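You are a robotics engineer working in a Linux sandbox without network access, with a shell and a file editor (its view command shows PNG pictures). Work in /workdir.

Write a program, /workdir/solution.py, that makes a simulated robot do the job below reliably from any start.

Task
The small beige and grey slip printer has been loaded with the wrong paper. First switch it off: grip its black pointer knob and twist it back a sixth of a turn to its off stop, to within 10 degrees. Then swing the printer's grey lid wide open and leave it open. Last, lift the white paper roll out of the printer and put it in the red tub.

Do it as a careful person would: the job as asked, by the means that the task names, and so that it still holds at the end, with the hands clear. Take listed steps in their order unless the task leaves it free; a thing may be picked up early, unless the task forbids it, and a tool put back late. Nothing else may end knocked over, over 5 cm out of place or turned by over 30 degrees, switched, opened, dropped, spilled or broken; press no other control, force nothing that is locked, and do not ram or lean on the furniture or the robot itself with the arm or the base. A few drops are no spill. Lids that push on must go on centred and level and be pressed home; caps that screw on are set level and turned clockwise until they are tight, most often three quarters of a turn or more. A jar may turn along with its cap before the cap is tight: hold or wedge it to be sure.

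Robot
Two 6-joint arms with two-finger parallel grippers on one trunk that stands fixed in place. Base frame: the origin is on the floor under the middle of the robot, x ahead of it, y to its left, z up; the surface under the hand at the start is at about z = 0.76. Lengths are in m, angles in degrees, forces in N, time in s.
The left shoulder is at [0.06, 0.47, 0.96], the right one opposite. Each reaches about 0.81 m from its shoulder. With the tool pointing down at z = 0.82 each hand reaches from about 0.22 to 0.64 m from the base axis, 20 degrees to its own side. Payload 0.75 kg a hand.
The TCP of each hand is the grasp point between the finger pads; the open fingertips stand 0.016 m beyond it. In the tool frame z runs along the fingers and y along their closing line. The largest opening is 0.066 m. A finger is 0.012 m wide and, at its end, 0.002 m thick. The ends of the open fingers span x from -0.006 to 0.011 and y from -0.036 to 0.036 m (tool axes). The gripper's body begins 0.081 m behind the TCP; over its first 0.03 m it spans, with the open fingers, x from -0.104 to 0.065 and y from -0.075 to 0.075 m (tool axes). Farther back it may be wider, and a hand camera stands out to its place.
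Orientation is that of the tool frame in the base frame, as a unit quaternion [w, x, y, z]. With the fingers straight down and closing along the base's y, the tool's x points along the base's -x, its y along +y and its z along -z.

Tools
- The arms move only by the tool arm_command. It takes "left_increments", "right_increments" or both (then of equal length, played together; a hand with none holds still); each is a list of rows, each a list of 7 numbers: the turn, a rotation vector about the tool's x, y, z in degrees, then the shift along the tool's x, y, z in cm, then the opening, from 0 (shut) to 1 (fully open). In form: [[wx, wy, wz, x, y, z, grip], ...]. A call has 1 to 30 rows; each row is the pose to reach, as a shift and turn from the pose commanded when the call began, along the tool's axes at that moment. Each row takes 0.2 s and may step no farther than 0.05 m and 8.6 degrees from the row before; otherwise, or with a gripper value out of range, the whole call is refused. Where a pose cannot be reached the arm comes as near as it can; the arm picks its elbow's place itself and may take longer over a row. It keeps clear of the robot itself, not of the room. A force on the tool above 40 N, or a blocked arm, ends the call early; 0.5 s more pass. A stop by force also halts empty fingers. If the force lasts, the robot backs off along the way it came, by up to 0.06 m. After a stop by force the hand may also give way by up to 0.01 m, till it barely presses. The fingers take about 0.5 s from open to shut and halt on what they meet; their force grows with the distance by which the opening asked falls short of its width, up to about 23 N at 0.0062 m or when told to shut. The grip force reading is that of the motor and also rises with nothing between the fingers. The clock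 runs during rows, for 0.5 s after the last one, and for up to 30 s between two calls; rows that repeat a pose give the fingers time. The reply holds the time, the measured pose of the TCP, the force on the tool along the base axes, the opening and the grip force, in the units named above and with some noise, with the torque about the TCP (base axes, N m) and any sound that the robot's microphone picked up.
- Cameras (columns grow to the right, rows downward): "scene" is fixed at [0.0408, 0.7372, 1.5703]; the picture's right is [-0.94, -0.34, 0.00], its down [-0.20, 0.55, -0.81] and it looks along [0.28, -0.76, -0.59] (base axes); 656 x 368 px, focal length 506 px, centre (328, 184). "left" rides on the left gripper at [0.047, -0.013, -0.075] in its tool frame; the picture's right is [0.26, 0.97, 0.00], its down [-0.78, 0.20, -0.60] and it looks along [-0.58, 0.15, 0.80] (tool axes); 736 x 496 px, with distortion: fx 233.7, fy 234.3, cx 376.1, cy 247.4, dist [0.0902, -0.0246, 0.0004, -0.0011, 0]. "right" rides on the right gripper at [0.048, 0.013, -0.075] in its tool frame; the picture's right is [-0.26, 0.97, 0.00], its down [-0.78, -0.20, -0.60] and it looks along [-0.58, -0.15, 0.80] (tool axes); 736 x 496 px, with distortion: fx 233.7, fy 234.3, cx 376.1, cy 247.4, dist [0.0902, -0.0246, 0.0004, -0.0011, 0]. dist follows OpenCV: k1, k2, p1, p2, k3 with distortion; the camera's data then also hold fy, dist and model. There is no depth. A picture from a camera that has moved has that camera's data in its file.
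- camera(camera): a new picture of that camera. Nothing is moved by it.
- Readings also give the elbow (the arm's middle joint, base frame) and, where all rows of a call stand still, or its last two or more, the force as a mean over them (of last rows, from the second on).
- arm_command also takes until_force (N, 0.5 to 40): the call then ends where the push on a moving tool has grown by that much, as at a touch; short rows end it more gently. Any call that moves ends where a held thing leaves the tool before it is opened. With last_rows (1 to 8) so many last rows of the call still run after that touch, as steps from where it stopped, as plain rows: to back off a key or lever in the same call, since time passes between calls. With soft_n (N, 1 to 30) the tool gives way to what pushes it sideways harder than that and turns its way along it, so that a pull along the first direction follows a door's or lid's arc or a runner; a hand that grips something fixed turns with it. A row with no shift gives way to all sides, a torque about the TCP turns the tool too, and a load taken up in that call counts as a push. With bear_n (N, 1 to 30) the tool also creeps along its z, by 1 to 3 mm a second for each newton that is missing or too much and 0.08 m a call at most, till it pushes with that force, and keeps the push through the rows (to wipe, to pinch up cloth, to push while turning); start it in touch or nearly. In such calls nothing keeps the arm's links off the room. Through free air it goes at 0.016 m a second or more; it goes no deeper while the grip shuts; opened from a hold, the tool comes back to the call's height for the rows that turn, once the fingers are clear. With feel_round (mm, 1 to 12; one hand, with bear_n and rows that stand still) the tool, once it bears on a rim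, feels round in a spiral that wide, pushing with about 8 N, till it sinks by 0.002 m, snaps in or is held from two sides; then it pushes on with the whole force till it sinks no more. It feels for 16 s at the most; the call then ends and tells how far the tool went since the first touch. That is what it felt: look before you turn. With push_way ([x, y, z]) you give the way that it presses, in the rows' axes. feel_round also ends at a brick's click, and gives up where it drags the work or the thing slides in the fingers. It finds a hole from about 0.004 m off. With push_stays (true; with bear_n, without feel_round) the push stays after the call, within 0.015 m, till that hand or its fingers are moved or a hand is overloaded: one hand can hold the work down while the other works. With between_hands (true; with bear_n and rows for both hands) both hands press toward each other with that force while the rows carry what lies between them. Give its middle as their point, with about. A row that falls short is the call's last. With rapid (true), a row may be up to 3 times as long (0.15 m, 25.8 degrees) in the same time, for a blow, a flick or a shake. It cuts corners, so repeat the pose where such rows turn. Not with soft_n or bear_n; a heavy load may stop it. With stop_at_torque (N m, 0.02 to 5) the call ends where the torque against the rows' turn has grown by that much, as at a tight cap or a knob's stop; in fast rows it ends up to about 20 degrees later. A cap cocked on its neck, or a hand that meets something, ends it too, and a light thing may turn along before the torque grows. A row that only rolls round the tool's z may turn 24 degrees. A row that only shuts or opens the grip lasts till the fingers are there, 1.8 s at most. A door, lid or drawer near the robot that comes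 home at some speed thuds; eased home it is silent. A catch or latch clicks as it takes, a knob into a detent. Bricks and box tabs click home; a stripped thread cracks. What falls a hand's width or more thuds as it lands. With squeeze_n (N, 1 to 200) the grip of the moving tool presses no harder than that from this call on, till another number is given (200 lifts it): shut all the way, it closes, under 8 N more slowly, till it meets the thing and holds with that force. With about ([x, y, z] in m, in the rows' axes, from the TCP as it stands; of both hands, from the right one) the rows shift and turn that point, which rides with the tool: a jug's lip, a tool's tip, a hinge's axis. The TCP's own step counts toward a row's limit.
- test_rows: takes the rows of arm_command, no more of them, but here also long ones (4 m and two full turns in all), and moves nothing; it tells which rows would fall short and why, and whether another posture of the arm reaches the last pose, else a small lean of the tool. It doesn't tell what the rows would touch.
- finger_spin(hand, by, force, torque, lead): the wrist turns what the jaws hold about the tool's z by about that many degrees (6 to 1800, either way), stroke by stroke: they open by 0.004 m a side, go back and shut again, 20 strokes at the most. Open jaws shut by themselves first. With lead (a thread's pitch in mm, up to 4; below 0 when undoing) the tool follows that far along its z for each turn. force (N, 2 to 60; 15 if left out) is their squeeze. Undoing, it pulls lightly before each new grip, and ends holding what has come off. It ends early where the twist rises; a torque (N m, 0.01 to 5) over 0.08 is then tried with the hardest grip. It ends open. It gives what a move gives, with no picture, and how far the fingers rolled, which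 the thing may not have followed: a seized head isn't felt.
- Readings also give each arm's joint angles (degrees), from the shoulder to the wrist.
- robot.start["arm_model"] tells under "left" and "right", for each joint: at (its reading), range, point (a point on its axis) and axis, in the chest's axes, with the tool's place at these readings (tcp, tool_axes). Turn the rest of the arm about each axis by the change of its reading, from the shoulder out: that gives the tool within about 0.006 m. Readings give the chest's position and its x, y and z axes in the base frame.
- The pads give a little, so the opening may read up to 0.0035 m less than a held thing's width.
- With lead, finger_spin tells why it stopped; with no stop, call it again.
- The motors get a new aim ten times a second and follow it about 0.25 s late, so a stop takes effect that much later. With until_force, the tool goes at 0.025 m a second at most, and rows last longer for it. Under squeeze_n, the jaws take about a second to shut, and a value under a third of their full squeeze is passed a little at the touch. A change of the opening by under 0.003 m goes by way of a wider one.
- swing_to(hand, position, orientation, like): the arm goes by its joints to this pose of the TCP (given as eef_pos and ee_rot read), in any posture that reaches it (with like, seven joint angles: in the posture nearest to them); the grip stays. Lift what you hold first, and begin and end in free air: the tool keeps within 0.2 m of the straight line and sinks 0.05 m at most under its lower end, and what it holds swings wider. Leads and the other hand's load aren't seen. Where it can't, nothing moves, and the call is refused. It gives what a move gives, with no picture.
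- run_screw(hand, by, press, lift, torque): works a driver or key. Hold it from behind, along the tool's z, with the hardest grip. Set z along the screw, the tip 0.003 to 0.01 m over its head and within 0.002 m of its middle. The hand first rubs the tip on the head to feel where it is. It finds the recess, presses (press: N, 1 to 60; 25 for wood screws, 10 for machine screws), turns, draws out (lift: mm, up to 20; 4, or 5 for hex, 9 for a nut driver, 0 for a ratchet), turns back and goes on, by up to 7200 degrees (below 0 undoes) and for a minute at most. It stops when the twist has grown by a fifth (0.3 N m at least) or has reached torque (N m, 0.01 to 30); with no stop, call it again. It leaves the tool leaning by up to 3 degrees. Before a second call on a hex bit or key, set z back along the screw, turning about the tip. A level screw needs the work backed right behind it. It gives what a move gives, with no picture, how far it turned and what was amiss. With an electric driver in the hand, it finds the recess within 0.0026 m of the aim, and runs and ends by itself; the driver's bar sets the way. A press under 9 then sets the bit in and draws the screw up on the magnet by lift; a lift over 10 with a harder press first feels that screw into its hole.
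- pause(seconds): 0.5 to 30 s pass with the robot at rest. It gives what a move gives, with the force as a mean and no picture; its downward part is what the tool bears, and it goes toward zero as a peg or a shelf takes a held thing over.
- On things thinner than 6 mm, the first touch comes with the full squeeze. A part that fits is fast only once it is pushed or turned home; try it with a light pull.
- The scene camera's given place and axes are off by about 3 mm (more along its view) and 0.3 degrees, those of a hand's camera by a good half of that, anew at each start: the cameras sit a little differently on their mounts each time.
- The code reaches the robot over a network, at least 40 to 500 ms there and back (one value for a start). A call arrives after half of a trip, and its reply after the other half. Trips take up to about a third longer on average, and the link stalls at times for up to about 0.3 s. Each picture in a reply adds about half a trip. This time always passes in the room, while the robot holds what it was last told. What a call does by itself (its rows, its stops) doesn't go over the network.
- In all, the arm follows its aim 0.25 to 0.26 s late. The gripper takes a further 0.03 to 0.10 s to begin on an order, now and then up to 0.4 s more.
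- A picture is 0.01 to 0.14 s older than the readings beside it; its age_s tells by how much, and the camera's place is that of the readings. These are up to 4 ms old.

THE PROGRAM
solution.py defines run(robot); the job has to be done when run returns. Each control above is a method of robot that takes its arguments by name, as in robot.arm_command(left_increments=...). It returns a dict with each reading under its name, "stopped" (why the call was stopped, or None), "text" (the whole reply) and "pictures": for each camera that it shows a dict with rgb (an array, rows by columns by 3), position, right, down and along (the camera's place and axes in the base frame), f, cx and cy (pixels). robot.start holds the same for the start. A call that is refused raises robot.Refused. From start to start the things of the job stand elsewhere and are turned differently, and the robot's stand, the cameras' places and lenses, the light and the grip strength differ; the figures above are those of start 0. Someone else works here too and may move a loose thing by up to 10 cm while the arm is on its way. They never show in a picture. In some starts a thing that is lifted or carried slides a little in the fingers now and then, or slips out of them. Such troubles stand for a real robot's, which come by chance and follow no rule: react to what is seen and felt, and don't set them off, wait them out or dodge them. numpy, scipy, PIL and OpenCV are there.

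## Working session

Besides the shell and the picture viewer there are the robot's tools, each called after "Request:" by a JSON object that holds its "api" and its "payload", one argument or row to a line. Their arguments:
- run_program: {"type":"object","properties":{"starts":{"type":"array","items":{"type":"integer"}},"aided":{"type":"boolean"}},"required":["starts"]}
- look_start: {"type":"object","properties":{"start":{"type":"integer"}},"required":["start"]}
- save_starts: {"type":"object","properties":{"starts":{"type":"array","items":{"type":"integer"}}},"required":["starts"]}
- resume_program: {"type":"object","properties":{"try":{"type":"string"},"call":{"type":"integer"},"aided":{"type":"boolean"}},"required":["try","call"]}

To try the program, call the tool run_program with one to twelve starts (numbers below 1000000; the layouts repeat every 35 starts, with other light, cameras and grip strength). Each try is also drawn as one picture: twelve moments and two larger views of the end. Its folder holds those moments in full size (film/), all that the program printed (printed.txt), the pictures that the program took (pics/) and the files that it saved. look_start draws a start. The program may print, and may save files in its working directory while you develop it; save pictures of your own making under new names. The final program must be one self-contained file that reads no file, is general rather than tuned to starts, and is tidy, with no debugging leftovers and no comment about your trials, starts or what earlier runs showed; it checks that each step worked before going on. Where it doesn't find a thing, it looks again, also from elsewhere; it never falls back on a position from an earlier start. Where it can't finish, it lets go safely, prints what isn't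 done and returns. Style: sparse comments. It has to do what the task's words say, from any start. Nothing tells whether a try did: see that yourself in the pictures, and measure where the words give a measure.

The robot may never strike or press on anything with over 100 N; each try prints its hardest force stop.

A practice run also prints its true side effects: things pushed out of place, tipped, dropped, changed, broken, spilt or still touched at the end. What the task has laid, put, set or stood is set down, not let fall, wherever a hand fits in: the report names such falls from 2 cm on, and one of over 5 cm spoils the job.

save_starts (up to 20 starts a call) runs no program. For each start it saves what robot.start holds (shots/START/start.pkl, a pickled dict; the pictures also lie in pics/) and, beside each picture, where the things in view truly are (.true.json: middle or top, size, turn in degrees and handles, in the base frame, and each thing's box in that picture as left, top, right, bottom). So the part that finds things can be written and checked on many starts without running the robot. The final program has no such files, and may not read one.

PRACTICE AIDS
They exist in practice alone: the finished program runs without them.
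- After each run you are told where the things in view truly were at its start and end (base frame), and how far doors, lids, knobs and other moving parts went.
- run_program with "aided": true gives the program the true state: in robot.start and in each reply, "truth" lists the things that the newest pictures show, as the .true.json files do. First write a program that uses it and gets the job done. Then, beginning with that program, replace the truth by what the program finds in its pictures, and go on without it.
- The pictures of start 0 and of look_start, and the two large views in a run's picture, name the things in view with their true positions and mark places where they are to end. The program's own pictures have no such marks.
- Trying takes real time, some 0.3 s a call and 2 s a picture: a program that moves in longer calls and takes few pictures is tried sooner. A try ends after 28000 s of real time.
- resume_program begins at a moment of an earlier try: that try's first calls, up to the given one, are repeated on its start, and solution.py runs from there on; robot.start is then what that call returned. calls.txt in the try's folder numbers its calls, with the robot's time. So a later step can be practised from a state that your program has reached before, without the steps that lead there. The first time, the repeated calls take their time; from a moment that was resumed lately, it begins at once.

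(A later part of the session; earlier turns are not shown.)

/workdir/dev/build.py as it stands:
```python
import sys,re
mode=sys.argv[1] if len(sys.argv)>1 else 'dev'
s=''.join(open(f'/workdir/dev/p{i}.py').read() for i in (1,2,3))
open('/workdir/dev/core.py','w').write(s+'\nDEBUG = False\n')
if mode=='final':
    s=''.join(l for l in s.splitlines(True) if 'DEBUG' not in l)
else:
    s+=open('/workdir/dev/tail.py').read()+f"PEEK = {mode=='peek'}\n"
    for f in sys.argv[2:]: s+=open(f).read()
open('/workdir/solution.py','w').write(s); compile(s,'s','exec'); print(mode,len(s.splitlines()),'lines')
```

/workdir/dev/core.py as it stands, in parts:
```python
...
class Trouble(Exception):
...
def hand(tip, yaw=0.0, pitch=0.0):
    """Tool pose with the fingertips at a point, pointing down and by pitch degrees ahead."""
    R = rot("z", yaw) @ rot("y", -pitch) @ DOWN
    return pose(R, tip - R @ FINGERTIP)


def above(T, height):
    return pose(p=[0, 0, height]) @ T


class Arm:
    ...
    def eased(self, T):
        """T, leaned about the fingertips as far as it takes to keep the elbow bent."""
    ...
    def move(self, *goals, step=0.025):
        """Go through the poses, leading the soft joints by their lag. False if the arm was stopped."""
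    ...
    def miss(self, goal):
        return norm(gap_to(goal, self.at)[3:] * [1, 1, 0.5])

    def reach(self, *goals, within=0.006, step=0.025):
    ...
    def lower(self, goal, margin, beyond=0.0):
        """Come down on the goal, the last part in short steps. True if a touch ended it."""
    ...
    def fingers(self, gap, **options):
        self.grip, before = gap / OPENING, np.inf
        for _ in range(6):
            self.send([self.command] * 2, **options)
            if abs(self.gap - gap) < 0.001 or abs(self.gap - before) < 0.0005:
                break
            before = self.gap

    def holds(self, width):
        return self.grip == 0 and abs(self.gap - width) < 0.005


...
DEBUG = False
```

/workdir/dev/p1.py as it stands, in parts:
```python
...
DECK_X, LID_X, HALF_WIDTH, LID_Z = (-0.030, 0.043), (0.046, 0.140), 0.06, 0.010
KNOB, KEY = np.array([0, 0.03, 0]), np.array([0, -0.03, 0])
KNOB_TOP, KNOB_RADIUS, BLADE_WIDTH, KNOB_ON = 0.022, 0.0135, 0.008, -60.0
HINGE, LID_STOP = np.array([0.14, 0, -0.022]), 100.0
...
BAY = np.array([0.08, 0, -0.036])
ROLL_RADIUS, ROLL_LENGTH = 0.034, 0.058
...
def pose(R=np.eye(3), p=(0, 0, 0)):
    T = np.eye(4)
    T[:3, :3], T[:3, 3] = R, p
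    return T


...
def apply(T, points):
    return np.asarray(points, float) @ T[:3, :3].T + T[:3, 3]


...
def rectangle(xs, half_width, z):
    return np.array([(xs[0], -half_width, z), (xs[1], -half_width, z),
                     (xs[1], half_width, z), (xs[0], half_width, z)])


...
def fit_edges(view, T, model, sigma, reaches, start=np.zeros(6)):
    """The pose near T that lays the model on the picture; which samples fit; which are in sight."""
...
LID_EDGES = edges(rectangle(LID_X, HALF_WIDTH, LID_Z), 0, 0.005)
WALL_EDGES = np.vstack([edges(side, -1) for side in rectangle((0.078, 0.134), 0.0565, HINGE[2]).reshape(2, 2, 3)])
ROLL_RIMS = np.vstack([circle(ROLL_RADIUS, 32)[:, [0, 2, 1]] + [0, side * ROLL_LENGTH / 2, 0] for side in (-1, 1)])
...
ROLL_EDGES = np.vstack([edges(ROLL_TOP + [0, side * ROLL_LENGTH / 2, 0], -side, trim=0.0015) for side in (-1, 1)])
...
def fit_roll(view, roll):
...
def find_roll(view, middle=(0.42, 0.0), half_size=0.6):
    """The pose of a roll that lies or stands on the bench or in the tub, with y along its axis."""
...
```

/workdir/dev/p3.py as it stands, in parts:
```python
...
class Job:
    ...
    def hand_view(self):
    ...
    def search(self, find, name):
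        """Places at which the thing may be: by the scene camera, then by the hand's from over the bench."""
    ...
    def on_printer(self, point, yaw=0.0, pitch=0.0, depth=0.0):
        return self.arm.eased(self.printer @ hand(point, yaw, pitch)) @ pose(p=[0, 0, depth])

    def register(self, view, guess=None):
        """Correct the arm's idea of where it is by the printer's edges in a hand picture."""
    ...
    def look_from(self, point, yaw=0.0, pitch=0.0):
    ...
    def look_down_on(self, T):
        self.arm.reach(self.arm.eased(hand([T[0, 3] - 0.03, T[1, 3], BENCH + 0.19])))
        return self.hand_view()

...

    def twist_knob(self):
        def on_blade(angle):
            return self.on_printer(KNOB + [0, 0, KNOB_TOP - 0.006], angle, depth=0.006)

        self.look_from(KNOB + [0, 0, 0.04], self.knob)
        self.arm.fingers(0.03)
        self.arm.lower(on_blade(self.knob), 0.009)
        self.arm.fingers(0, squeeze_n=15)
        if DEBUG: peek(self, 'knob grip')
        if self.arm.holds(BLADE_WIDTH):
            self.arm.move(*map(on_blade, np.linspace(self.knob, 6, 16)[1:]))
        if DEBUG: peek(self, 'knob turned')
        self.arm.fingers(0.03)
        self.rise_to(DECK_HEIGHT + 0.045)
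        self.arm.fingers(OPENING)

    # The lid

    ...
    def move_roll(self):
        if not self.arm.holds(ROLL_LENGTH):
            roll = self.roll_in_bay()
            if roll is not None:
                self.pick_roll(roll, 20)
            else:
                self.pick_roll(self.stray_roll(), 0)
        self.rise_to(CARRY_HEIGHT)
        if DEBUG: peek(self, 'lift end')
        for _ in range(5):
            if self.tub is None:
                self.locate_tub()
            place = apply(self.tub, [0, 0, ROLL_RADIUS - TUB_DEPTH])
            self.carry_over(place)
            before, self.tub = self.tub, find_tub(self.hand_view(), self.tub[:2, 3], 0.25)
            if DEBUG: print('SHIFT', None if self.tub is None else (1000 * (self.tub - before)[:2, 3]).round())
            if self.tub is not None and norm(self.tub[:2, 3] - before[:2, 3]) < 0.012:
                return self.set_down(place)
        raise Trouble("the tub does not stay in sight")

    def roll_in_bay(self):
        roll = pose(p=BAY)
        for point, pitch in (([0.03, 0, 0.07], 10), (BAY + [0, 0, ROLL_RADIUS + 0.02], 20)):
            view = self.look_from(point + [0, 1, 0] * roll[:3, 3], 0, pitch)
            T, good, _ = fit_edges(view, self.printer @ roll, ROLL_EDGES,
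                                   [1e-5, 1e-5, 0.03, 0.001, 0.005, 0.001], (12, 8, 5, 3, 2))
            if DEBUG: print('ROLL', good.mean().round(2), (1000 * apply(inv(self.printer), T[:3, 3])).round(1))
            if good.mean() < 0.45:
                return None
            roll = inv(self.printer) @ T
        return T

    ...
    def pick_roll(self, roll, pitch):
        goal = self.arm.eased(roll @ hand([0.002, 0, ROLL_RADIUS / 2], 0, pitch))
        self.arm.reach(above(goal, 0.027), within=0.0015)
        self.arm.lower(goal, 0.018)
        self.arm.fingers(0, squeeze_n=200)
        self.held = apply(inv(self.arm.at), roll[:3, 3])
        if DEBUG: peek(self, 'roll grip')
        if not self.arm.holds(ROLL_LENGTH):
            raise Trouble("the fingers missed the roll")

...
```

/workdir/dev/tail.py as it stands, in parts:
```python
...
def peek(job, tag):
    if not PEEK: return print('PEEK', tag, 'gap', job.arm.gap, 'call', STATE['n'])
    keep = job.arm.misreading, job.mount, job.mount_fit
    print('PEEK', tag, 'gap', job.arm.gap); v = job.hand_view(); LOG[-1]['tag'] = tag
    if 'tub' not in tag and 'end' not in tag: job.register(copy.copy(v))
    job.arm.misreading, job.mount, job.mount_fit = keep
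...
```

```bash
cd /workdir; python - <<'E'
s=open('dev/p1.py').read()
s=s.replace("rectangle((0.078, 0.134), 0.0565, HINGE[2])","rectangle((0.078, 0.125), HALF_WIDTH, HINGE[2])")
s=s.replace("KNOB_TOP, KNOB_RADIUS, BLADE_WIDTH, KNOB_ON = 0.022, 0.0135, 0.008, -60.0","KNOB_TOP, BLADE_WIDTH = 0.022, 0.008")
open('dev/p1.py','w').write(s)
s=open('dev/p3.py').read()
a=s.index('    def twist_knob('); b=s.index("        if DEBUG: peek(self, 'knob turned')")
s=s[:a]+'''    def twist_knob(self):
        def on_blade(angle):
            return self.on_printer(KNOB + [0, 0, KNOB_TOP - overlap / 2], angle, depth=overlap / 2)

        self.look_from(KNOB + [0, 0, 0.04], self.knob)
        overlap = 0.0075
        for _ in range(3):
            self.arm.fingers(0.03)
            self.arm.lower(on_blade(self.knob), 0.006)
            self.arm.fingers(0, squeeze_n=15)
            if DEBUG: peek(self, 'knob grip')
            if self.arm.holds(BLADE_WIDTH):
                self.arm.move(*map(on_blade, np.linspace(self.knob, 6, 16)[1:]))
                break
            # A wider grip is on the knob's round base, a narrower one above its blade.
            overlap -= 0.0025 * np.sign(self.arm.gap - BLADE_WIDTH)
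'''+s[b:]
a=s.index('    def roll_in_bay('); b=s.index("        self.arm.lower(goal, 0.018)\n")
s=s[:a]+'''    def roll_in_bay(self, view, roll):
        roll, good, _ = fit_edges(view, roll, ROLL_EDGES, [1e-5, 1e-5, 0.02, 0.0005, 0.005, 0.0005], (12, 8, 5, 3, 2))
        if DEBUG: print('ROLL', good.mean().round(2), (1000 * apply(inv(self.printer), roll[:3, 3])).round(1))
        return good.mean(), roll

    def stray_roll(self):
        for guess in self.search(find_roll, "roll"):
            roll = find_roll(self.look_down_on(guess), guess[:2, 3], 0.15)
            if roll is not None:
                return roll

    def pick_roll(self):
        share, roll = self.roll_in_bay(self.look_from([0.03, 0, 0.07], 0, 10), self.printer @ pose(p=BAY))
        in_bay = share > 0.6
        if not in_bay:
            roll = self.stray_roll()
        grasp = hand([0.002, 0, ROLL_RADIUS / 2], 0, 20 if in_bay else 0)
        goal = self.arm.eased(roll @ grasp)
        for _ in range(4):
            self.arm.reach(above(goal, 0.03), within=0.0015)
            view = self.hand_view()
            if in_bay and not self.register(view):
                raise Trouble("the printer is not where it was")
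            share, roll = self.roll_in_bay(view, roll) if in_bay else fit_roll(view, roll)
            if share < 0.45:
                raise Trouble("the roll is not where it was")
            goal = self.arm.eased(roll @ grasp)
            if self.arm.miss(above(goal, 0.03)) < 0.002:
                break
'''+s[b:]
s=s.replace('''            roll = self.roll_in_bay()
            if roll is not None:
                self.pick_roll(roll, 20)
            else:
                self.pick_roll(self.stray_roll(), 0)
''','''            self.pick_roll()
''')
open('dev/p3.py','w').write(s)
E
python dev/build.py peek
```

```text
peek 841 lines
```

Request:
{"api": "run_program", "payload": {
  "starts": [12,14,23,6,8,9],
  "aided": true
}}

```text
start 12: the program ran to its end; ended at 120 s after 83 calls; force stops 0; side effects: none; picture: runs/011_start12/film.png
truly, at the start (base frame, m): printer power switch middle [0.4, -0.02, 0.851], turned to 60.0 degrees (shut 0.0, open 60.0); printer lid middle [0.496, -0.05, 0.845], turned to -0.0 degrees (shut 0.0, open 100.0); paper roll middle [0.48, -0.05, 0.806], turned -90.0 degrees; rejects tub top [0.397, -0.207, 0.763], turned 103.0 degrees; print key middle [0.4, -0.08, 0.844], slid to -0.0 (shut 0.0, open 0.002); rejects tub middle [0.397, -0.207, 0.785], turned 103.0 degrees; slip printer middle [0.423, -0.05, 0.803], turned -90.0 degrees; battery carton middle [0.427, -0.572, 0.954], turned -90.0 degrees; battery carton middle [0.44, -0.575, 0.934], turned -88.0 degrees; slip printer plug middle [0.593, 0.135, 0.845], turned -90.0 degrees; battery carton middle [0.435, -0.591, 0.913], turned -90.0 degrees; battery carton middle [0.438, -0.579, 0.893], turned -97.0 degrees; battery carton middle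 [0.442, -0.575, 0.872], turned -101.0 degrees; carton lid middle [0.536, -0.571, 0.946], turned to 81.9 degrees (shut 0.0, open 175.0); battery carton middle [0.437, -0.57, 0.852], turned -105.0 degrees; tuck tongue middle [0.551, -0.571, 0.95], turned to 75.4 degrees (shut -20.0, open 90.0)
truly, at the end (base frame, m): printer power switch middle [0.399, -0.021, 0.851], turned to 0.0 degrees (shut 0.0, open 60.0); printer lid middle [0.571, -0.049, 0.86], turned to 100.0 degrees (shut 0.0, open 100.0); paper roll middle [0.401, -0.206, 0.797], turned -90.0 degrees; rejects tub top [0.397, -0.207, 0.763], turned 103.0 degrees; print key middle [0.4, -0.081, 0.844], slid to -0.0 (shut 0.0, open 0.002); slip printer middle [0.422, -0.051, 0.803], turned -90.0 degrees; rejects tub middle [0.397, -0.207, 0.785], turned 103.0 degrees; slip printer cord middle [0.558, 0.081, 0.772]; slip printer plug middle [0.593, 0.135, 0.845], turned -90.0 degrees; barcode reader plug middle [0.593, 0.235, 0.845], turned -90.0 degrees; barcode reader cord middle [0.554, 0.316, 0.773]
truly, parts that move: printer power switch turns from 0 (shut) to 60 (open) degrees: 60 at the start, -0 to 60 on the way, 0 at the end; printer lid turns from 0 (shut) to 100 (open) degrees: -0 at the start, -0 to 100 on the way, 100 at the end; print key slides from 0 (shut) to 2 (open) mm: -0 at the start, -0 to -0 on the way, -0 at the end; carton lid turns from 0 (shut) to 175 (open) degrees: 81.9 at the start, 81.9 to 81.9 on the way, 81.9 at the end; tuck tongue turns from -20 (shut) to 90 (open) degrees: 75.4 at the start, 75.4 to 75.4 on the way, 75.4 at the end; dust flap turns from 0 (shut) to 150 (open) degrees: 83.3 at the start, 83.3 to 83.3 on the way, 83.3 at the end; dust flap turns from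 0 (shut) to 150 (open) degrees: 81 at the start, 81 to 81 on the way, 81 at the end; dust flap turns from 0 (shut) to 150 (open) degrees: 83.3 at the start, 83.3 to 83.3 on the way, 83.3 at the end
KNOB -59.5; KNOB 0.5; LID 0.0; LID 94.0; TUB [ 0.403 -0.194]; IN None; ROLL 1.0 [ 80.   -0.  -35.8]; ROLL 0.86 [ 79.8   0.2 -35.4]; ROLL 0.82 [ 79.6   0.2 -35.1]; SHIFT [-1. -1.]; TUB [ 0.405 -0.196]; IN [  5.  -1. -10.]; LID 95.0; Done.

start 14: the program ran to its end; ended at 115 s after 80 calls; force stops 0; side effects: none; picture: runs/011_start14/film.png
truly, at the start (base frame, m): printer power switch middle [0.4, -0.02, 0.851], turned to 60.0 degrees (shut 0.0, open 60.0); printer lid middle [0.496, -0.05, 0.845], turned to -0.0 degrees (shut 0.0, open 100.0); paper roll middle [0.48, -0.05, 0.806], turned -90.0 degrees; rejects tub top [0.347, -0.383, 0.763], turned -2.0 degrees; print key middle [0.4, -0.08, 0.844], slid to -0.0 (shut 0.0, open 0.002); slip printer middle [0.422, -0.05, 0.803], turned -90.0 degrees; rejects tub middle [0.347, -0.383, 0.785], turned -2.0 degrees; slip printer plug middle [0.593, 0.135, 0.845], turned -90.0 degrees; slip printer cord middle [0.559, 0.08, 0.772]; barcode reader plug middle [0.593, 0.235, 0.845], turned -90.0 degrees; dust flap middle [0.535, -0.518, 0.955], turned to 89.3 degrees (shut 0.0, open 150.0); battery carton middle [0.427, -0.572, 0.954], turned -90.0 degrees
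truly, at the end (base frame, m): printer power switch middle [0.4, -0.02, 0.851], turned to 0.0 degrees (shut 0.0, open 60.0); printer lid middle [0.571, -0.05, 0.86], turned to 100.0 degrees (shut 0.0, open 100.0); paper roll middle [0.352, -0.386, 0.797], turned -91.0 degrees; rejects tub top [0.347, -0.383, 0.763], turned -2.0 degrees; print key middle [0.4, -0.08, 0.844], slid to -0.0 (shut 0.0, open 0.002); slip printer middle [0.422, -0.05, 0.803], turned -90.0 degrees; slip printer cord middle [0.559, 0.08, 0.772]; slip printer plug middle [0.593, 0.135, 0.845], turned -90.0 degrees; barcode reader plug middle [0.593, 0.235, 0.845], turned -90.0 degrees; rejects tub middle [0.347, -0.383, 0.785], turned -2.0 degrees; barcode reader cord middle [0.554, 0.316, 0.773]
truly, parts that move: printer power switch turns from 0 (shut) to 60 (open) degrees: 60 at the start, -0 to 60 on the way, 0 at the end; printer lid turns from 0 (shut) to 100 (open) degrees: -0 at the start, -0 to 100 on the way, 100 at the end; print key slides from 0 (shut) to 2 (open) mm: -0 at the start, -0 to -0 on the way, -0 at the end; dust flap turns from 0 (shut) to 150 (open) degrees: 89.3 at the start, 77 to 89.3 on the way, 81 at the end; carton lid turns from 0 (shut) to 175 (open) degrees: 81.9 at the start, 81.9 to 81.9 on the way, 81.9 at the end; dust flap turns from 0 (shut) to 150 (open) degrees: 89.3 at the start, 89.3 to 89.3 on the way, 89.3 at the end; dust flap turns from 0 (shut) to 150 (open) degrees: 77 at the start, 77 to 77 on the way, 77 at the end; dust flap turns from 0 (shut) to 150 (open) degrees: 81 at the start, 81 to 81 on the way, 81 at the end
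KNOB -59.5; KNOB 0.0; LID 0.0; LID 94.0; TUB [ 0.344 -0.38 ]; IN None; ROLL 1.0 [ 80.   -0.2 -35.8]; ROLL 0.54 [ 79.8   0.3 -35.5]; SHIFT [-2.  3.]; TUB [ 0.344 -0.377]; IN [ -3.  -6. -10.]; LID 97.0; Done.

start 23: the program ran to its end; ended at 114 s after 78 calls; force stops 0; side effects: none; picture: runs/011_start23/film.png
truly, at the start (base frame, m): printer power switch middle [0.4, -0.02, 0.851], turned to 60.0 degrees (shut 0.0, open 60.0); printer lid middle [0.496, -0.05, 0.845], turned to -0.0 degrees (shut 0.0, open 100.0); paper roll middle [0.48, -0.05, 0.806], turned -90.0 degrees; rejects tub top [0.328, -0.339, 0.763], turned -106.0 degrees; print key middle [0.4, -0.08, 0.844], slid to -0.0 (shut 0.0, open 0.002); rejects tub middle [0.328, -0.339, 0.785], turned -106.0 degrees; slip printer middle [0.423, -0.05, 0.803], turned -90.0 degrees; battery carton middle [0.427, -0.572, 0.954], turned -90.0 degrees; dust flap middle [0.535, -0.518, 0.955], turned to 89.3 degrees (shut 0.0, open 150.0); battery carton middle [0.44, -0.575, 0.934], turned -88.0 degrees; dust flap middle [0.546, -0.52, 0.935], turned to 77.0 degrees (shut 0.0, open 150.0); battery carton middle [0.435, -0.591, 0.913], turned -90.0 degrees; battery carton middle [0.438, -0.579, 0.893], turned -97.0 degrees; slip printer plug middle [0.593, 0.135, 0.845], turned -90.0 degrees; battery carton middle [0.442, -0.575, 0.872], turned -101.0 degrees; carton lid middle [0.536, -0.571, 0.946], turned to 81.9 degrees (shut 0.0, open 175.0)
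truly, at the end (base frame, m): printer power switch middle [0.399, -0.02, 0.851], turned to 0.0 degrees (shut 0.0, open 60.0); printer lid middle [0.571, -0.048, 0.86], turned to 100.0 degrees (shut 0.0, open 100.0); paper roll middle [0.333, -0.337, 0.797], turned -89.0 degrees; rejects tub top [0.328, -0.339, 0.763], turned -106.0 degrees; print key middle [0.4, -0.08, 0.844], slid to -0.0 (shut 0.0, open 0.002); slip printer middle [0.422, -0.05, 0.803], turned -89.0 degrees; slip printer cord middle [0.558, 0.081, 0.772]; slip printer plug middle [0.593, 0.135, 0.845], turned -90.0 degrees; rejects tub middle [0.328, -0.339, 0.785], turned -106.0 degrees; barcode reader plug middle [0.593, 0.235, 0.845], turned -90.0 degrees; barcode reader cord middle [0.554, 0.316, 0.773]
truly, parts that move: printer power switch turns from 0 (shut) to 60 (open) degrees: 60 at the start, -0 to 60 on the way, 0 at the end; printer lid turns from 0 (shut) to 100 (open) degrees: -0 at the start, -0 to 100 on the way, 100 at the end; print key slides from 0 (shut) to 2 (open) mm: -0 at the start, -0 to -0 on the way, -0 at the end; dust flap turns from 0 (shut) to 150 (open) degrees: 89.3 at the start, 89.3 to 89.3 on the way, 89.3 at the end; dust flap turns from 0 (shut) to 150 (open) degrees: 77 at the start, 77 to 77 on the way, 77 at the end; carton lid turns from 0 (shut) to 175 (open) degrees: 81.9 at the start, 81.9 to 81.9 on the way, 81.9 at the end
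KNOB -59.5; KNOB 0.5; LID 0.0; LID 96.0; TUB [ 0.332 -0.338]; IN None; ROLL 1.0 [ 80.   -0.2 -35.8]; ROLL 0.54 [ 79.9   0.5 -35.5]; SHIFT [2. 3.]; TUB [ 0.334 -0.336]; IN [ 2.  2. -8.]; LID 94.0; Done.

start 6: the program ran to its end; ended at 197 s after 151 calls; force stops 0; side effects: none; picture: runs/011_start6/film.png
truly, at the start (base frame, m): printer power switch middle [0.35, -0.02, 0.851], turned to 60.0 degrees (shut 0.0, open 60.0); printer lid middle [0.446, -0.05, 0.845], turned to -0.0 degrees (shut 0.0, open 100.0); paper roll middle [0.43, -0.05, 0.806], turned -90.0 degrees; rejects tub top [0.285, -0.344, 0.763], turned -87.0 degrees; print key middle [0.35, -0.08, 0.844], slid to -0.0 (shut 0.0, open 0.002); slip printer middle [0.372, -0.05, 0.803], turned -90.0 degrees; rejects tub middle [0.285, -0.344, 0.785], turned -87.0 degrees; slip printer plug middle [0.543, 0.135, 0.845], turned -90.0 degrees; slip printer cord middle [0.509, 0.08, 0.772]; barcode reader plug middle [0.543, 0.235, 0.845], turned -90.0 degrees; dust flap middle [0.485, -0.518, 0.955], turned to 89.3 degrees (shut 0.0, open 150.0); battery carton middle [0.377, -0.572, 0.954], turned -90.0 degrees; dust flap middle [0.496, -0.52, 0.935], turned to 77.0 degrees (shut 0.0, open 150.0); battery carton middle [0.39, -0.575, 0.934], turned -88.0 degrees; box of warranty cards middle [0.66, 0.0, 1.32], turned -84.0 degrees; battery carton middle [0.388, -0.579, 0.893], turned -97.0 degrees
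truly, at the end (base frame, m): printer power switch middle [0.35, -0.02, 0.851], turned to 0.0 degrees (shut 0.0, open 60.0); printer lid middle [0.521, -0.05, 0.86], turned to 100.0 degrees (shut 0.0, open 100.0); paper roll middle [0.274, -0.351, 0.797], turned -92.0 degrees; rejects tub top [0.285, -0.344, 0.763], turned -87.0 degrees; print key middle [0.35, -0.08, 0.844], slid to -0.0 (shut 0.0, open 0.002); slip printer middle [0.372, -0.05, 0.803], turned -90.0 degrees; slip printer cord middle [0.509, 0.08, 0.772]; slip printer plug middle [0.543, 0.135, 0.845], turned -90.0 degrees; barcode reader plug middle [0.543, 0.235, 0.845], turned -90.0 degrees; rejects tub middle [0.285, -0.344, 0.785], turned -87.0 degrees; barcode reader cord middle [0.504, 0.316, 0.773]
truly, parts that move: printer power switch turns from 0 (shut) to 60 (open) degrees: 60 at the start, -0 to 60 on the way, 0 at the end; printer lid turns from 0 (shut) to 100 (open) degrees: -0 at the start, -0 to 100 on the way, 100 at the end; print key slides from 0 (shut) to 2 (open) mm: -0 at the start, -0 to -0 on the way, -0 at the end; dust flap turns from 0 (shut) to 150 (open) degrees: 89.3 at the start, 89.3 to 89.3 on the way, 89.3 at the end; dust flap turns from 0 (shut) to 150 (open) degrees: 77 at the start, 77 to 77 on the way, 77 at the end; dust flap turns from 0 (shut) to 150 (open) degrees: 81 at the start, 81 to 81 on the way, 81 at the end; carton lid turns from 0 (shut) to 175 (open) degrees: 81.9 at the start, 81.9 to 81.9 on the way, 81.9 at the end; tuck tongue turns from -20 (shut) to 90 (open) degrees: 75.4 at the start, 75.4 to 75.4 on the way, 75.4 at the end
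KNOB -60.0; KNOB 0.0; LID 0.0; LID 96.0; TUB [ 0.288 -0.356]; IN None; ROLL 1.0 [ 80.   -0.1 -35.8]; ROLL 0.5 [ 79.9   1.2 -35.6]; ROLL 0.57 [ 79.7   1.1 -35.3]; Trouble: the arm was stopped on its way; TUB [ 0.289 -0.358]; IN None; ROLL 0.39 [ 80.   -3.2 -36. ]; Trouble: the arm was stopped on its way; TUB [ 0.287 -0.358]; IN None; ROLL 0.39 [ 80.   -3.5 -36. ]; SHIFT [0. 2.]; TUB [ 0.287 -0.358]; IN [-10.  -6. -11.]; LID 97.0; Done.

start 8: the program ran to its end; ended at 98 s after 76 calls; force stops 0; side effects: none; picture: runs/011_start8/film.png
truly, at the start (base frame, m): printer power switch middle [0.35, -0.07, 0.851], turned to 60.0 degrees (shut 0.0, open 60.0); printer lid middle [0.446, -0.1, 0.845], turned to -0.0 degrees (shut 0.0, open 100.0); paper roll middle [0.43, -0.1, 0.806], turned -90.0 degrees; rejects tub top [0.415, -0.401, 0.763], turned 36.0 degrees; print key middle [0.35, -0.13, 0.844], slid to -0.0 (shut 0.0, open 0.002); slip printer middle [0.373, -0.1, 0.803], turned -90.0 degrees; rejects tub middle [0.415, -0.401, 0.785], turned 36.0 degrees; battery carton middle [0.377, -0.622, 0.954], turned -90.0 degrees; battery carton middle [0.39, -0.625, 0.934], turned -88.0 degrees; battery carton middle [0.388, -0.629, 0.893], turned -97.0 degrees; battery carton middle [0.385, -0.641, 0.913], turned -90.0 degrees; battery carton middle [0.392, -0.625, 0.872], turned -101.0 degrees; battery carton middle [0.387, -0.62, 0.852], turned -105.0 degrees; battery carton middle [0.414, -0.613, 0.831], turned -106.0 degrees; box of warranty cards middle [0.66, -0.05, 1.32], turned -84.0 degrees
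truly, at the end (base frame, m): printer power switch middle [0.349, -0.072, 0.851], turned to 0.0 degrees (shut 0.0, open 60.0); printer lid middle [0.521, -0.1, 0.86], turned to 100.0 degrees (shut 0.0, open 100.0); paper roll middle [0.421, -0.404, 0.797], turned -89.0 degrees; rejects tub top [0.415, -0.401, 0.763], turned 36.0 degrees; print key middle [0.349, -0.132, 0.844], slid to -0.0 (shut 0.0, open 0.002); slip printer middle [0.372, -0.102, 0.803], turned -89.0 degrees; slip printer cord middle [0.508, 0.03, 0.772]; slip printer plug middle [0.543, 0.085, 0.845], turned -90.0 degrees; barcode reader plug middle [0.543, 0.185, 0.845], turned -90.0 degrees; rejects tub middle [0.415, -0.401, 0.785], turned 36.0 degrees; barcode reader cord middle [0.504, 0.266, 0.773]
truly, parts that move: printer power switch turns from 0 (shut) to 60 (open) degrees: 60 at the start, -0 to 60 on the way, 0 at the end; printer lid turns from 0 (shut) to 100 (open) degrees: -0 at the start, -0 to 100 on the way, 100 at the end; print key slides from 0 (shut) to 2 (open) mm: -0 at the start, -0 to -0 on the way, -0 at the end; dust flap turns from 0 (shut) to 150 (open) degrees: 77 at the start, 77 to 77 on the way, 77 at the end; dust flap turns from 0 (shut) to 150 (open) degrees: 81 at the start, 81 to 81 on the way, 81 at the end; dust flap turns from 0 (shut) to 150 (open) degrees: 83.3 at the start, 83.3 to 83.3 on the way, 83.3 at the end; carton lid turns from 0 (shut) to 175 (open) degrees: 84.3 at the start, 81.9 to 84.3 on the way, 81.9 at the end; dust flap turns from 0 (shut) to 150 (open) degrees: 89.3 at the start, 89.3 to 89.3 on the way, 89.3 at the end
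KNOB -60.0; KNOB -0.5; LID 0.0; LID 96.0; TUB [ 0.414 -0.408]; IN None; ROLL 1.0 [ 80.   -0.1 -35.8]; ROLL 0.86 [ 79.8   0.3 -35.5]; ROLL 0.82 [ 79.7   0.3 -35.1]; SHIFT [ 1. -2.]; TUB [ 0.418 -0.412]; IN [  7.   2. -11.]; LID 97.0; Done.

start 9: the program ran to its end; ended at 98 s after 82 calls; force stops 0; side effects: none; picture: runs/011_start9/film.png
truly, at the start (base frame, m): printer power switch middle [0.35, -0.07, 0.851], turned to 60.0 degrees (shut 0.0, open 60.0); printer lid middle [0.446, -0.1, 0.845], turned to -0.0 degrees (shut 0.0, open 100.0); paper roll middle [0.43, -0.1, 0.806], turned -90.0 degrees; rejects tub top [0.434, -0.32, 0.763], turned 176.0 degrees; print key middle [0.35, -0.13, 0.844], slid to -0.0 (shut 0.0, open 0.002); slip printer middle [0.373, -0.1, 0.803], turned -90.0 degrees; slip printer plug middle [0.543, 0.085, 0.845], turned -90.0 degrees; barcode reader plug middle [0.543, 0.185, 0.845], turned -90.0 degrees; rejects tub middle [0.434, -0.32, 0.785], turned 176.0 degrees; slip printer cord middle [0.509, 0.03, 0.772]; barcode reader cord middle [0.504, 0.266, 0.773]; dust flap middle [0.485, -0.568, 0.955], turned to 89.3 degrees (shut 0.0, open 150.0)
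truly, at the end (base frame, m): printer power switch middle [0.35, -0.07, 0.851], turned to 0.0 degrees (shut 0.0, open 60.0); printer lid middle [0.521, -0.1, 0.86], turned to 100.0 degrees (shut 0.0, open 100.0); paper roll middle [0.438, -0.322, 0.797], turned -90.0 degrees; rejects tub top [0.434, -0.32, 0.763], turned 177.0 degrees; print key middle [0.35, -0.13, 0.844], slid to -0.0 (shut 0.0, open 0.002); slip printer middle [0.372, -0.1, 0.803], turned -90.0 degrees; slip printer cord middle [0.509, 0.03, 0.772]; slip printer plug middle [0.543, 0.085, 0.845], turned -90.0 degrees; rejects tub middle [0.434, -0.32, 0.785], turned 177.0 degrees; barcode reader plug middle [0.543, 0.185, 0.845], turned -90.0 degrees; barcode reader cord middle [0.504, 0.266, 0.773]
truly, parts that move: printer power switch turns from 0 (shut) to 60 (open) degrees: 60 at the start, -0 to 60 on the way, 0 at the end; printer lid turns from 0 (shut) to 100 (open) degrees: -0 at the start, -0 to 100 on the way, 100 at the end; print key slides from 0 (shut) to 2 (open) mm: -0 at the start, -0 to -0 on the way, -0 at the end; dust flap turns from 0 (shut) to 150 (open) degrees: 89.3 at the start, 77 to 89.3 on the way, 77 at the end; dust flap turns from 0 (shut) to 150 (open) degrees: 77 at the start, 77 to 77 on the way, 77 at the end; dust flap turns from 0 (shut) to 150 (open) degrees: 81 at the start, 81 to 81 on the way, 81 at the end; carton lid turns from 0 (shut) to 175 (open) degrees: 84.3 at the start, 80 to 84.3 on the way, 84.3 at the end; tuck tongue turns from -20 (shut) to 90 (open) degrees: 78.8 at the start, 78.8 to 78.8 on the way, 78.8 at the end
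KNOB -59.0; KNOB 0.0; LID 0.0; LID 96.0; TUB [ 0.434 -0.322]; IN None; ROLL 1.0 [ 80.   -0.2 -35.9]; ROLL 0.57 [ 79.8   0.7 -35.5]; ROLL 0.71 [ 79.7   0.6 -35.2]; SHIFT [0. 0.]; TUB [ 0.434 -0.323]; IN [ -1.  -6. -11.]; LID 96.0; Done.
```

```bash
cd /workdir; ls; ls runs | tail -30; wc dev/p*.py; cat dev/p1.py
```

```text
dev
pics
runs
shots
solution.py
start0
006_start0
006_start12
006_start16
006_start2
006_start22
006_start29
007_start4
008_start4
009_start0
009_start1
009_start12
009_start14
009_start19
009_start26
009_start29
009_start3
010_start0
010_start12
010_start14
010_start2
010_start29
010_start5
010_start6
010_start7
011_start12
011_start14
011_start23
011_start6
011_start8
011_start9
  329  2011 15246 dev/p1.py
  147   762  6785 dev/p2.py
  323  1389 13746 dev/p3.py
  799  4162 35777 total
"""Switch the slip printer off, swing its lid open and put its paper roll in the red tub."""
import cv2
import numpy as np
from numpy.linalg import inv, norm
from scipy.spatial.transform import Rotation as Rot

BENCH = 0.76

# Printer frame: origin on the deck between knob and key, x toward the hinge, z up.
DECK_HEIGHT = 0.082
DECK_X, LID_X, HALF_WIDTH, LID_Z = (-0.030, 0.043), (0.046, 0.140), 0.06, 0.010
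KNOB, KEY = np.array([0, 0.03, 0]), np.array([0, -0.03, 0])
KNOB_TOP, BLADE_WIDTH = 0.022, 0.008
HINGE, LID_STOP = np.array([0.14, 0, -0.022]), 100.0
TAB, TAB_WIDTH = np.array([0.05, 0, 0.018]), 0.040
BAY = np.array([0.08, 0, -0.036])
ROLL_RADIUS, ROLL_LENGTH = 0.034, 0.058
TUB_RIM, TUB_FOOT, TUB_HEIGHT, TUB_DEPTH = (0.150, 0.125), (0.126, 0.101), 0.048, 0.045


# Geometry

def rot(axis, degrees):
    return Rot.from_euler(axis, degrees, degrees=True).as_matrix()


def rotvec(R):
    return Rot.from_matrix(R).as_rotvec()


def pose(R=np.eye(3), p=(0, 0, 0)):
    T = np.eye(4)
    T[:3, :3], T[:3, 3] = R, p
    return T


def twist(v):
    return pose(Rot.from_rotvec(v[:3]).as_matrix(), v[3:])


def apply(T, points):
    return np.asarray(points, float) @ T[:3, :3].T + T[:3, 3]


def nudge(T, v):
    """T turned about its own origin and shifted, both along the base axes."""
    return pose(Rot.from_rotvec(v[:3]).as_matrix() @ T[:3, :3], T[:3, 3] + v[3:])


def gap_to(goal, T):
    return np.r_[rotvec(goal[:3, :3] @ T[:3, :3].T), goal[:3, 3] - T[:3, 3]]


def heading(T):
    return np.degrees(np.arctan2(T[1, 0], T[0, 0]))


def wrap(angle, period):
    return (angle + period / 2) % period - period / 2


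def lid_pose(angle):
    R = rot("y", angle)
    return pose(R, HINGE - R @ HINGE)


def rectangle(xs, half_width, z):
    return np.array([(xs[0], -half_width, z), (xs[1], -half_width, z),
                     (xs[1], half_width, z), (xs[0], half_width, z)])


def circle(radius, count=16):
    a = np.linspace(0, 2 * np.pi, count, endpoint=False)
    return radius * np.c_[np.cos(a), np.sin(a), np.zeros(count)]


def edges(corners, sign=0, step=0.004, trim=0.003):
    """Samples along a polyline: point, direction, and which side is brighter (0: either)."""
    rows = []
    for a, b in zip(np.array(corners[:-1]), np.array(corners[1:])):
        length = norm(b - a)
        way = (b - a) / length
        for t in np.linspace(trim, length - trim, max(2, int(length / step))):
            rows.append([*(a + t * way), *way, sign])
    return np.array(rows)


# Pictures

class View:
    def __init__(self, picture):
        self.image = cv2.GaussianBlur(picture["rgb"].astype(np.float32), (0, 0), 0.7)
        axes = np.stack([picture["right"], picture["down"], picture["along"]], 1)
        self.T = pose(Rot.from_matrix(axes).as_matrix(), picture["position"])
        self.focal = np.array([picture["f"], picture.get("fy", picture["f"])])
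        self.centre = np.array([picture["cx"], picture["cy"]])
        self.dist = np.array(picture.get("dist", np.zeros(5)), float)
        self.free = np.ones(self.image.shape[:2], np.uint8)

    def project(self, points):
        c = apply(inv(self.T), points)
        x, y = np.moveaxis(c[..., :2] / np.maximum(c[..., 2:], 1e-4), -1, 0)
        k1, k2, p1, p2, k3 = self.dist
        r = np.minimum(x * x + y * y, 3.9)
        g = 1 + r * (k1 + r * (k2 + r * k3))
        u = x * g + 2 * p1 * x * y + p2 * (r + 2 * x * x)
        v = y * g + p1 * (r + 2 * y * y) + 2 * p2 * x * y
        return self.centre + self.focal * np.stack([u, v], -1)

    def colours(self, points):
        uv = self.project(points)
        return sample(self.image, uv), sample(self.free, uv) > 0

    def cast(self, points, z):
        """Where the points seem to lie on the level plane at height z."""
        eye = self.T[:3, 3]
        return eye + (points - eye) * ((eye[2] - z) / (eye[2] - points[:, 2:]))


def sample(image, uv):
    uv = np.clip(uv, -9, 9999).astype(np.float32)
    return cv2.remap(image, uv[..., 0], uv[..., 1], cv2.INTER_LINEAR)


class Plan:
    """A level grid on which pictures and outlines are laid as if seen from above."""

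    def __init__(self, middle, half_size, cell):
        self.middle, self.cell, self.n = np.array(middle, float), cell, int(half_size / cell)
        k = np.arange(-self.n, self.n + 1) * cell
        self.points = self.middle + np.stack(np.meshgrid(k, k, [0.0]), -1)[:, :, 0]

    def blank(self):
        return np.zeros(self.points.shape[:2], np.float32)

    def paint(self, image, view, points, value):
        ij = (view.cast(points, self.middle[2]) - self.middle)[:, :2] / self.cell + self.n
        hull = cv2.convexHull(np.round(16 * ij.clip(-999, 1999)).astype(np.int32))
        cv2.fillConvexPoly(image, hull, value, shift=4)
        return image


def edge_pixels(view, T, model):
    uv = view.project(apply(T, model[:, :3]))
    along = view.project(apply(T, model[:, :3] + 1e-3 * model[:, 3:6])) - uv
    along /= norm(along, axis=1, keepdims=True) + 1e-9
    return uv, along, np.c_[-along[:, 1], along[:, 0]]


def seek_edges(view, T, model, reach):
    uv, along, normal = edge_pixels(view, T, model)
    k = np.arange(-reach - 1.5, reach + 1.6, 0.5)
    spots = uv[:, None] + k[None, :, None] * normal[:, None]
    profile = sum(sample(view.image, spots + a * along[:, None]) for a in (-1.5, 0, 1.5)) / 3
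    free = sample(view.free, spots) > 0
    step, k, sign = profile[:, 4:] - profile[:, :-4], k[2:-2], model[:, 6:]
    size = np.where(sign == 0, norm(step, axis=2) / np.sqrt(3), sign * step.mean(2))
    mid = size[:, 1:-1]
    peak = (mid >= size[:, 2:]) & (mid > size[:, :-2]) & free[:, :-6] & free[:, 6:]
    score = peak * np.sqrt(mid.clip(0)) * np.exp(-0.5 * (k[1:-1] / reach) ** 2)
    i, j = np.arange(len(model)), score.argmax(1) + 1
    a, b, c = size[i, j - 1], size[i, j], size[i, j + 1]
    offset = k[j] + 0.25 * np.clip((a - c) / np.minimum(a - 2 * b + c, -1e-6), -1, 1)
    seen = free[:, free.shape[1] // 2]
    return uv + offset[:, None] * normal, normal, seen, seen & (score.max(1) > 0) & (b > 7)


def fit_edges(view, T, model, sigma, reaches, start=np.zeros(6)):
    """The pose near T that lays the model on the picture; which samples fit; which are in sight."""
    def pixels(v):
        return view.project(apply(T @ twist(v), model[:, :3]))

    v, prior = np.array(start, float), np.diag(1 / np.square(sigma))
    for reach in reaches:
        uv, normal, seen, found = seek_edges(view, T @ twist(v), model, reach)
        now = pixels(v)
        J = np.stack([((pixels(v + 1e-5 * e) - now) * normal).sum(1) / 1e-5 for e in np.eye(6)], 1)
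        for slack in (0.6, 0.4, 0.25, 0.25):
            miss = ((uv - pixels(v)) * normal).sum(1)
            w = 0.5 * found / (1 + (miss / (reach * slack)) ** 2)
            v += np.linalg.solve(J.T @ (w[:, None] * J) + prior, J.T @ (w * miss) - prior @ v)
    miss = ((uv - pixels(v)) * normal).sum(1)
    return T @ twist(v), found & (np.abs(miss) < 1), seen


# Finding things

DECK_EDGES = edges(rectangle(DECK_X, HALF_WIDTH, 0)[[0, 1, 2, 3, 0]], -1, 0.003)
LID_EDGES = edges(rectangle(LID_X, HALF_WIDTH, LID_Z), 0, 0.005)
WALL_EDGES = np.vstack([edges(side, -1) for side in rectangle((0.078, 0.125), HALF_WIDTH, HINGE[2]).reshape(2, 2, 3)])
ROLL_RIMS = np.vstack([circle(ROLL_RADIUS, 32)[:, [0, 2, 1]] + [0, side * ROLL_LENGTH / 2, 0] for side in (-1, 1)])
ROLL_TOP = circle(ROLL_RADIUS, 36)[7:15, [0, 2, 1]]
ROLL_EDGES = np.vstack([edges(ROLL_TOP + [0, side * ROLL_LENGTH / 2, 0], -side, trim=0.0015) for side in (-1, 1)])


def shows_controls(view, printer):
    spots = np.array([KNOB + circle(0.008) + [0, 0, 0.004], KEY + circle(0.007) + [0, 0, 0.002],
                      circle(0.006) + [0.028, -0.03, 0], circle(0.006) + [-0.018, -0.008, 0]])
    knob, key, *deck = np.median(view.colours(apply(printer, spots))[0].mean(2), axis=1)
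    return knob < 0.6 * max(deck) and key < 0.9 * max(deck)


def find_printer(view, middle=(0.42, 0.0), half_size=0.6):
    """The printer's level pose, by its bright deck with two dark controls next to the grey lid."""
    z = BENCH + DECK_HEIGHT
    plan = Plan([*middle, z], half_size, 0.003)
    patch = Plan([*middle, z], 0.1, 0.003)
    grey = np.sqrt(view.colours(plan.points)[0].min(2))
    grey = cv2.GaussianBlur(grey, (0, 0), 0.8)
    guesses = []
    for yaw in range(-48, 49, 8):
        T = pose(rot("z", yaw), patch.middle)
        model, mask = patch.blank() + 0.3, patch.blank()
        patch.paint(mask, view, apply(T, rectangle((-0.045, 0.075), 0.075, 0)), 1)
        body = [rectangle((DECK_X[0], LID_X[1]), HALF_WIDTH, h) for h in (0, -DECK_HEIGHT)]
        patch.paint(mask, view, apply(T, np.vstack(body)), 0)
        patch.paint(mask, view, apply(T, rectangle((DECK_X[0], 0.075), HALF_WIDTH, 0)), 1)
        patch.paint(model, view, apply(T, rectangle(DECK_X, HALF_WIDTH, 0) * 0.97), 1)
        patch.paint(model, view, apply(T, KEY + circle(0.009)), 0.4)
        knob = np.vstack([circle(0.012), circle(0.005) + [0, 0, KNOB_TOP]])
        patch.paint(model, view, apply(T, KNOB + knob), 0.1)
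        model = mask * (model - model[mask > 0].mean())
        mean, square = (cv2.filter2D(g, -1, mask / mask.sum()) for g in (grey, grey ** 2))
        score = cv2.filter2D(grey, -1, model / norm(model) / np.sqrt(mask.sum()))
        score /= np.sqrt(np.abs(square - mean ** 2) + 1)
        guesses.append((score.max(), yaw, plan.points.reshape(-1, 3)[score.argmax()]))
    for score, yaw, place in sorted(guesses, key=lambda g: -g[0])[:3]:
        T, good, seen = fit_edges(view, pose(rot("z", yaw), place), DECK_EDGES,
                                  [1e-5, 1e-5, 0.1, 0.01, 0.01, 1e-5], (4, 3, 2, 2))
        if DEBUG: print('   printer', round(float(score), 2), yaw, good.mean().round(2), shows_controls(view, T))
        if score > 0.5 and good.mean() > 0.5 and shows_controls(view, T):
            return T
    return None


def pointer_angle(view, printer):
    """Where the knob's white mark points, in degrees from its off stop."""
    angles, shifts = np.arange(-90, 31.0), np.arange(-0.002, 0.0021, 0.00025)
    along, across = np.linspace(0.0045, 0.012, 10), np.array([0, -0.002, 0.002])
    x, shift, y = np.meshgrid(along, shifts, across)
    spots = np.stack([x, y + shift, np.full(x.shape, KNOB_TOP)], -1).reshape(-1, 3)
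    rgb, free = view.colours(np.array([apply(printer @ pose(rot("z", a), KNOB), spots) for a in angles]))
    grey = (rgb.min(2) * free).reshape(len(angles), *x.shape)
    ridge = (grey[..., 0] - grey[..., 1:].max(-1)).mean(2).max(1)
    if DEBUG: print('   ridge', ridge.max().round())
    return angles[ridge > 0.9 * ridge.max()].mean() if ridge.max() > 25 else None


def bay_shows(view, printer):
    spots = [circle(0.005) + p for p in ([0.028, -0.03, 0], [0.085, -0.046, HINGE[2]], [0.085, 0.046, HINGE[2]])]
    deck, *walls = np.median(view.colours(apply(printer, spots))[0].mean(2), axis=1)
    if DEBUG: print('   bay', deck.round(), np.round(walls))
    return max(walls) > 0.75 * deck


def lid_angle(view, printer):
    if not bay_shows(view, printer):
        return 0.0
    top, skirt = rectangle(LID_X, HALF_WIDTH, LID_Z), rectangle(LID_X, HALF_WIDTH, -0.020)
    model = np.vstack([edges([skirt[1], skirt[0], top[0], top[3], skirt[3], skirt[2]]),
                       edges(top[:2]), edges(top[2:])])
    angles, scores = np.arange(40, LID_STOP + 5), []
    for angle in angles:
        uv, _, normal = edge_pixels(view, printer @ lid_pose(angle), model)
        spots = uv[:, None] + np.array([-2, 2])[:, None] * normal[:, None]
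        seen = sample(view.free, spots).all(1)
        step = norm(np.diff(sample(view.image, spots), axis=1)[:, 0], axis=1)
        scores.append((np.minimum(step / 25, 1) * seen).sum() / max(seen.sum(), 0.6 * len(seen)))
    if DEBUG: print('   lid', np.round(scores, 2)[::4], max(scores))
    return angles[np.argmax(scores)] if max(scores) > 0.5 else None


def colour_classes(rgb):
    r, g, b = np.moveaxis(rgb, -1, 0)
    red = (r > 1.35 * g + 12) & (r > 1.35 * b + 12) & (g - b < 0.3 * (r - b))
    green = (g > 1.25 * r + 3) & (g > 1.1 * b + 2)
    white = rgb.min(-1) > np.maximum(0.8 * rgb.max(-1), 110)
    return np.float32(red), np.float32(green), np.float32(white)


def match_outline(view, evidence, shape, middle, half_size, surround):
    """Score and level pose at which the shape covers the most evidence and its surround the least."""
    place, yaw = middle, 0
    for size, cell, turns in ((half_size, 0.005, range(-90, 90, 30)), (0.17, 0.003, range(-90, 90, 6)),
                              (0.14, 0.0015, range(-6, 7, 2))):
        plan, patch = Plan(place, size, cell), Plan(place, 0.14, cell)
        rgb, free = view.colours(plan.points)
        seen, results = evidence(*colour_classes(rgb)) * free, []
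        for turn in turns:
            inside = patch.paint(patch.blank(), view, apply(pose(rot("z", yaw + turn), place), shape), 1)
            ring = cv2.dilate(inside, None, iterations=round(0.01 / cell)) - inside
            model = inside / inside.sum() - surround * ring / ring.sum()
            score = cv2.filter2D(seen, -1, model, borderType=cv2.BORDER_CONSTANT)
            results.append((score.max(), yaw + turn, plan.points[score > score.max() - 0.004]))
        best, yaw, places = max(results, key=lambda r: r[0])
        place = places[norm(places - middle, axis=1).argmin()]
    if DEBUG: print('   outline', round(float(best), 2), place.round(3), yaw, (1000 * np.ptp(places, axis=0)).round(1))
    return best, pose(rot("z", wrap(yaw, 180)), place)


def find_tub(view, middle=(0.42, 0.0), half_size=0.7):
    """The pose of the tub's rim, with x along its length."""
    corners = np.array([(1, 1, 0), (-1, 1, 0), (-1, -1, 0), (1, -1, 0)])
    shape = np.vstack([corner * [a / 2 - 0.014, b / 2 - 0.014, 0] + circle(0.013) + [0, 0, z]
                       for corner in corners for (a, b), z in ((TUB_RIM, 0), (TUB_FOOT, -TUB_HEIGHT))])
    score, tub = match_outline(view, lambda red, green, white: red - green, shape,
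                               [*middle, BENCH + TUB_HEIGHT], half_size, 0)
    return tub if score > 0.2 else None


def fit_roll(view, roll):
    hull = cv2.convexHull(np.float32(view.project(apply(roll, ROLL_RIMS))), returnPoints=False)[:, 0]
    model = edges(ROLL_RIMS[[*hull, hull[0]]], trim=0.002)
    up = np.abs(roll[2, :3])
    roll, good, seen = fit_edges(view, roll, model, [*(1e-5 + 0.2 * up), *(0.01 - 0.007 * up)], (10, 7, 4, 3, 2))
    if DEBUG: print('   roll fit', good.sum(), seen.sum(), len(seen), roll[:3, 3].round(3), up.round())
    return good.sum() / max(seen.sum(), 0.7 * len(seen)), roll


def find_roll(view, middle=(0.42, 0.0), half_size=0.6):
    """The pose of a roll that lies or stands on the bench or in the tub, with y along its axis."""
    fits = []
    for rest in (np.eye(4), pose(rot("x", 90))):
        score, T = match_outline(view, lambda red, green, white: white - red - green, apply(rest, ROLL_RIMS),
                                 [*middle, BENCH + ROLL_RADIUS], half_size, 1)
        if score > 1:
            fits.append(fit_roll(view, T @ rest))
    share, roll = max(fits, key=lambda f: f[0], default=(0, None))
    return roll if share > 0.6 else None
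```

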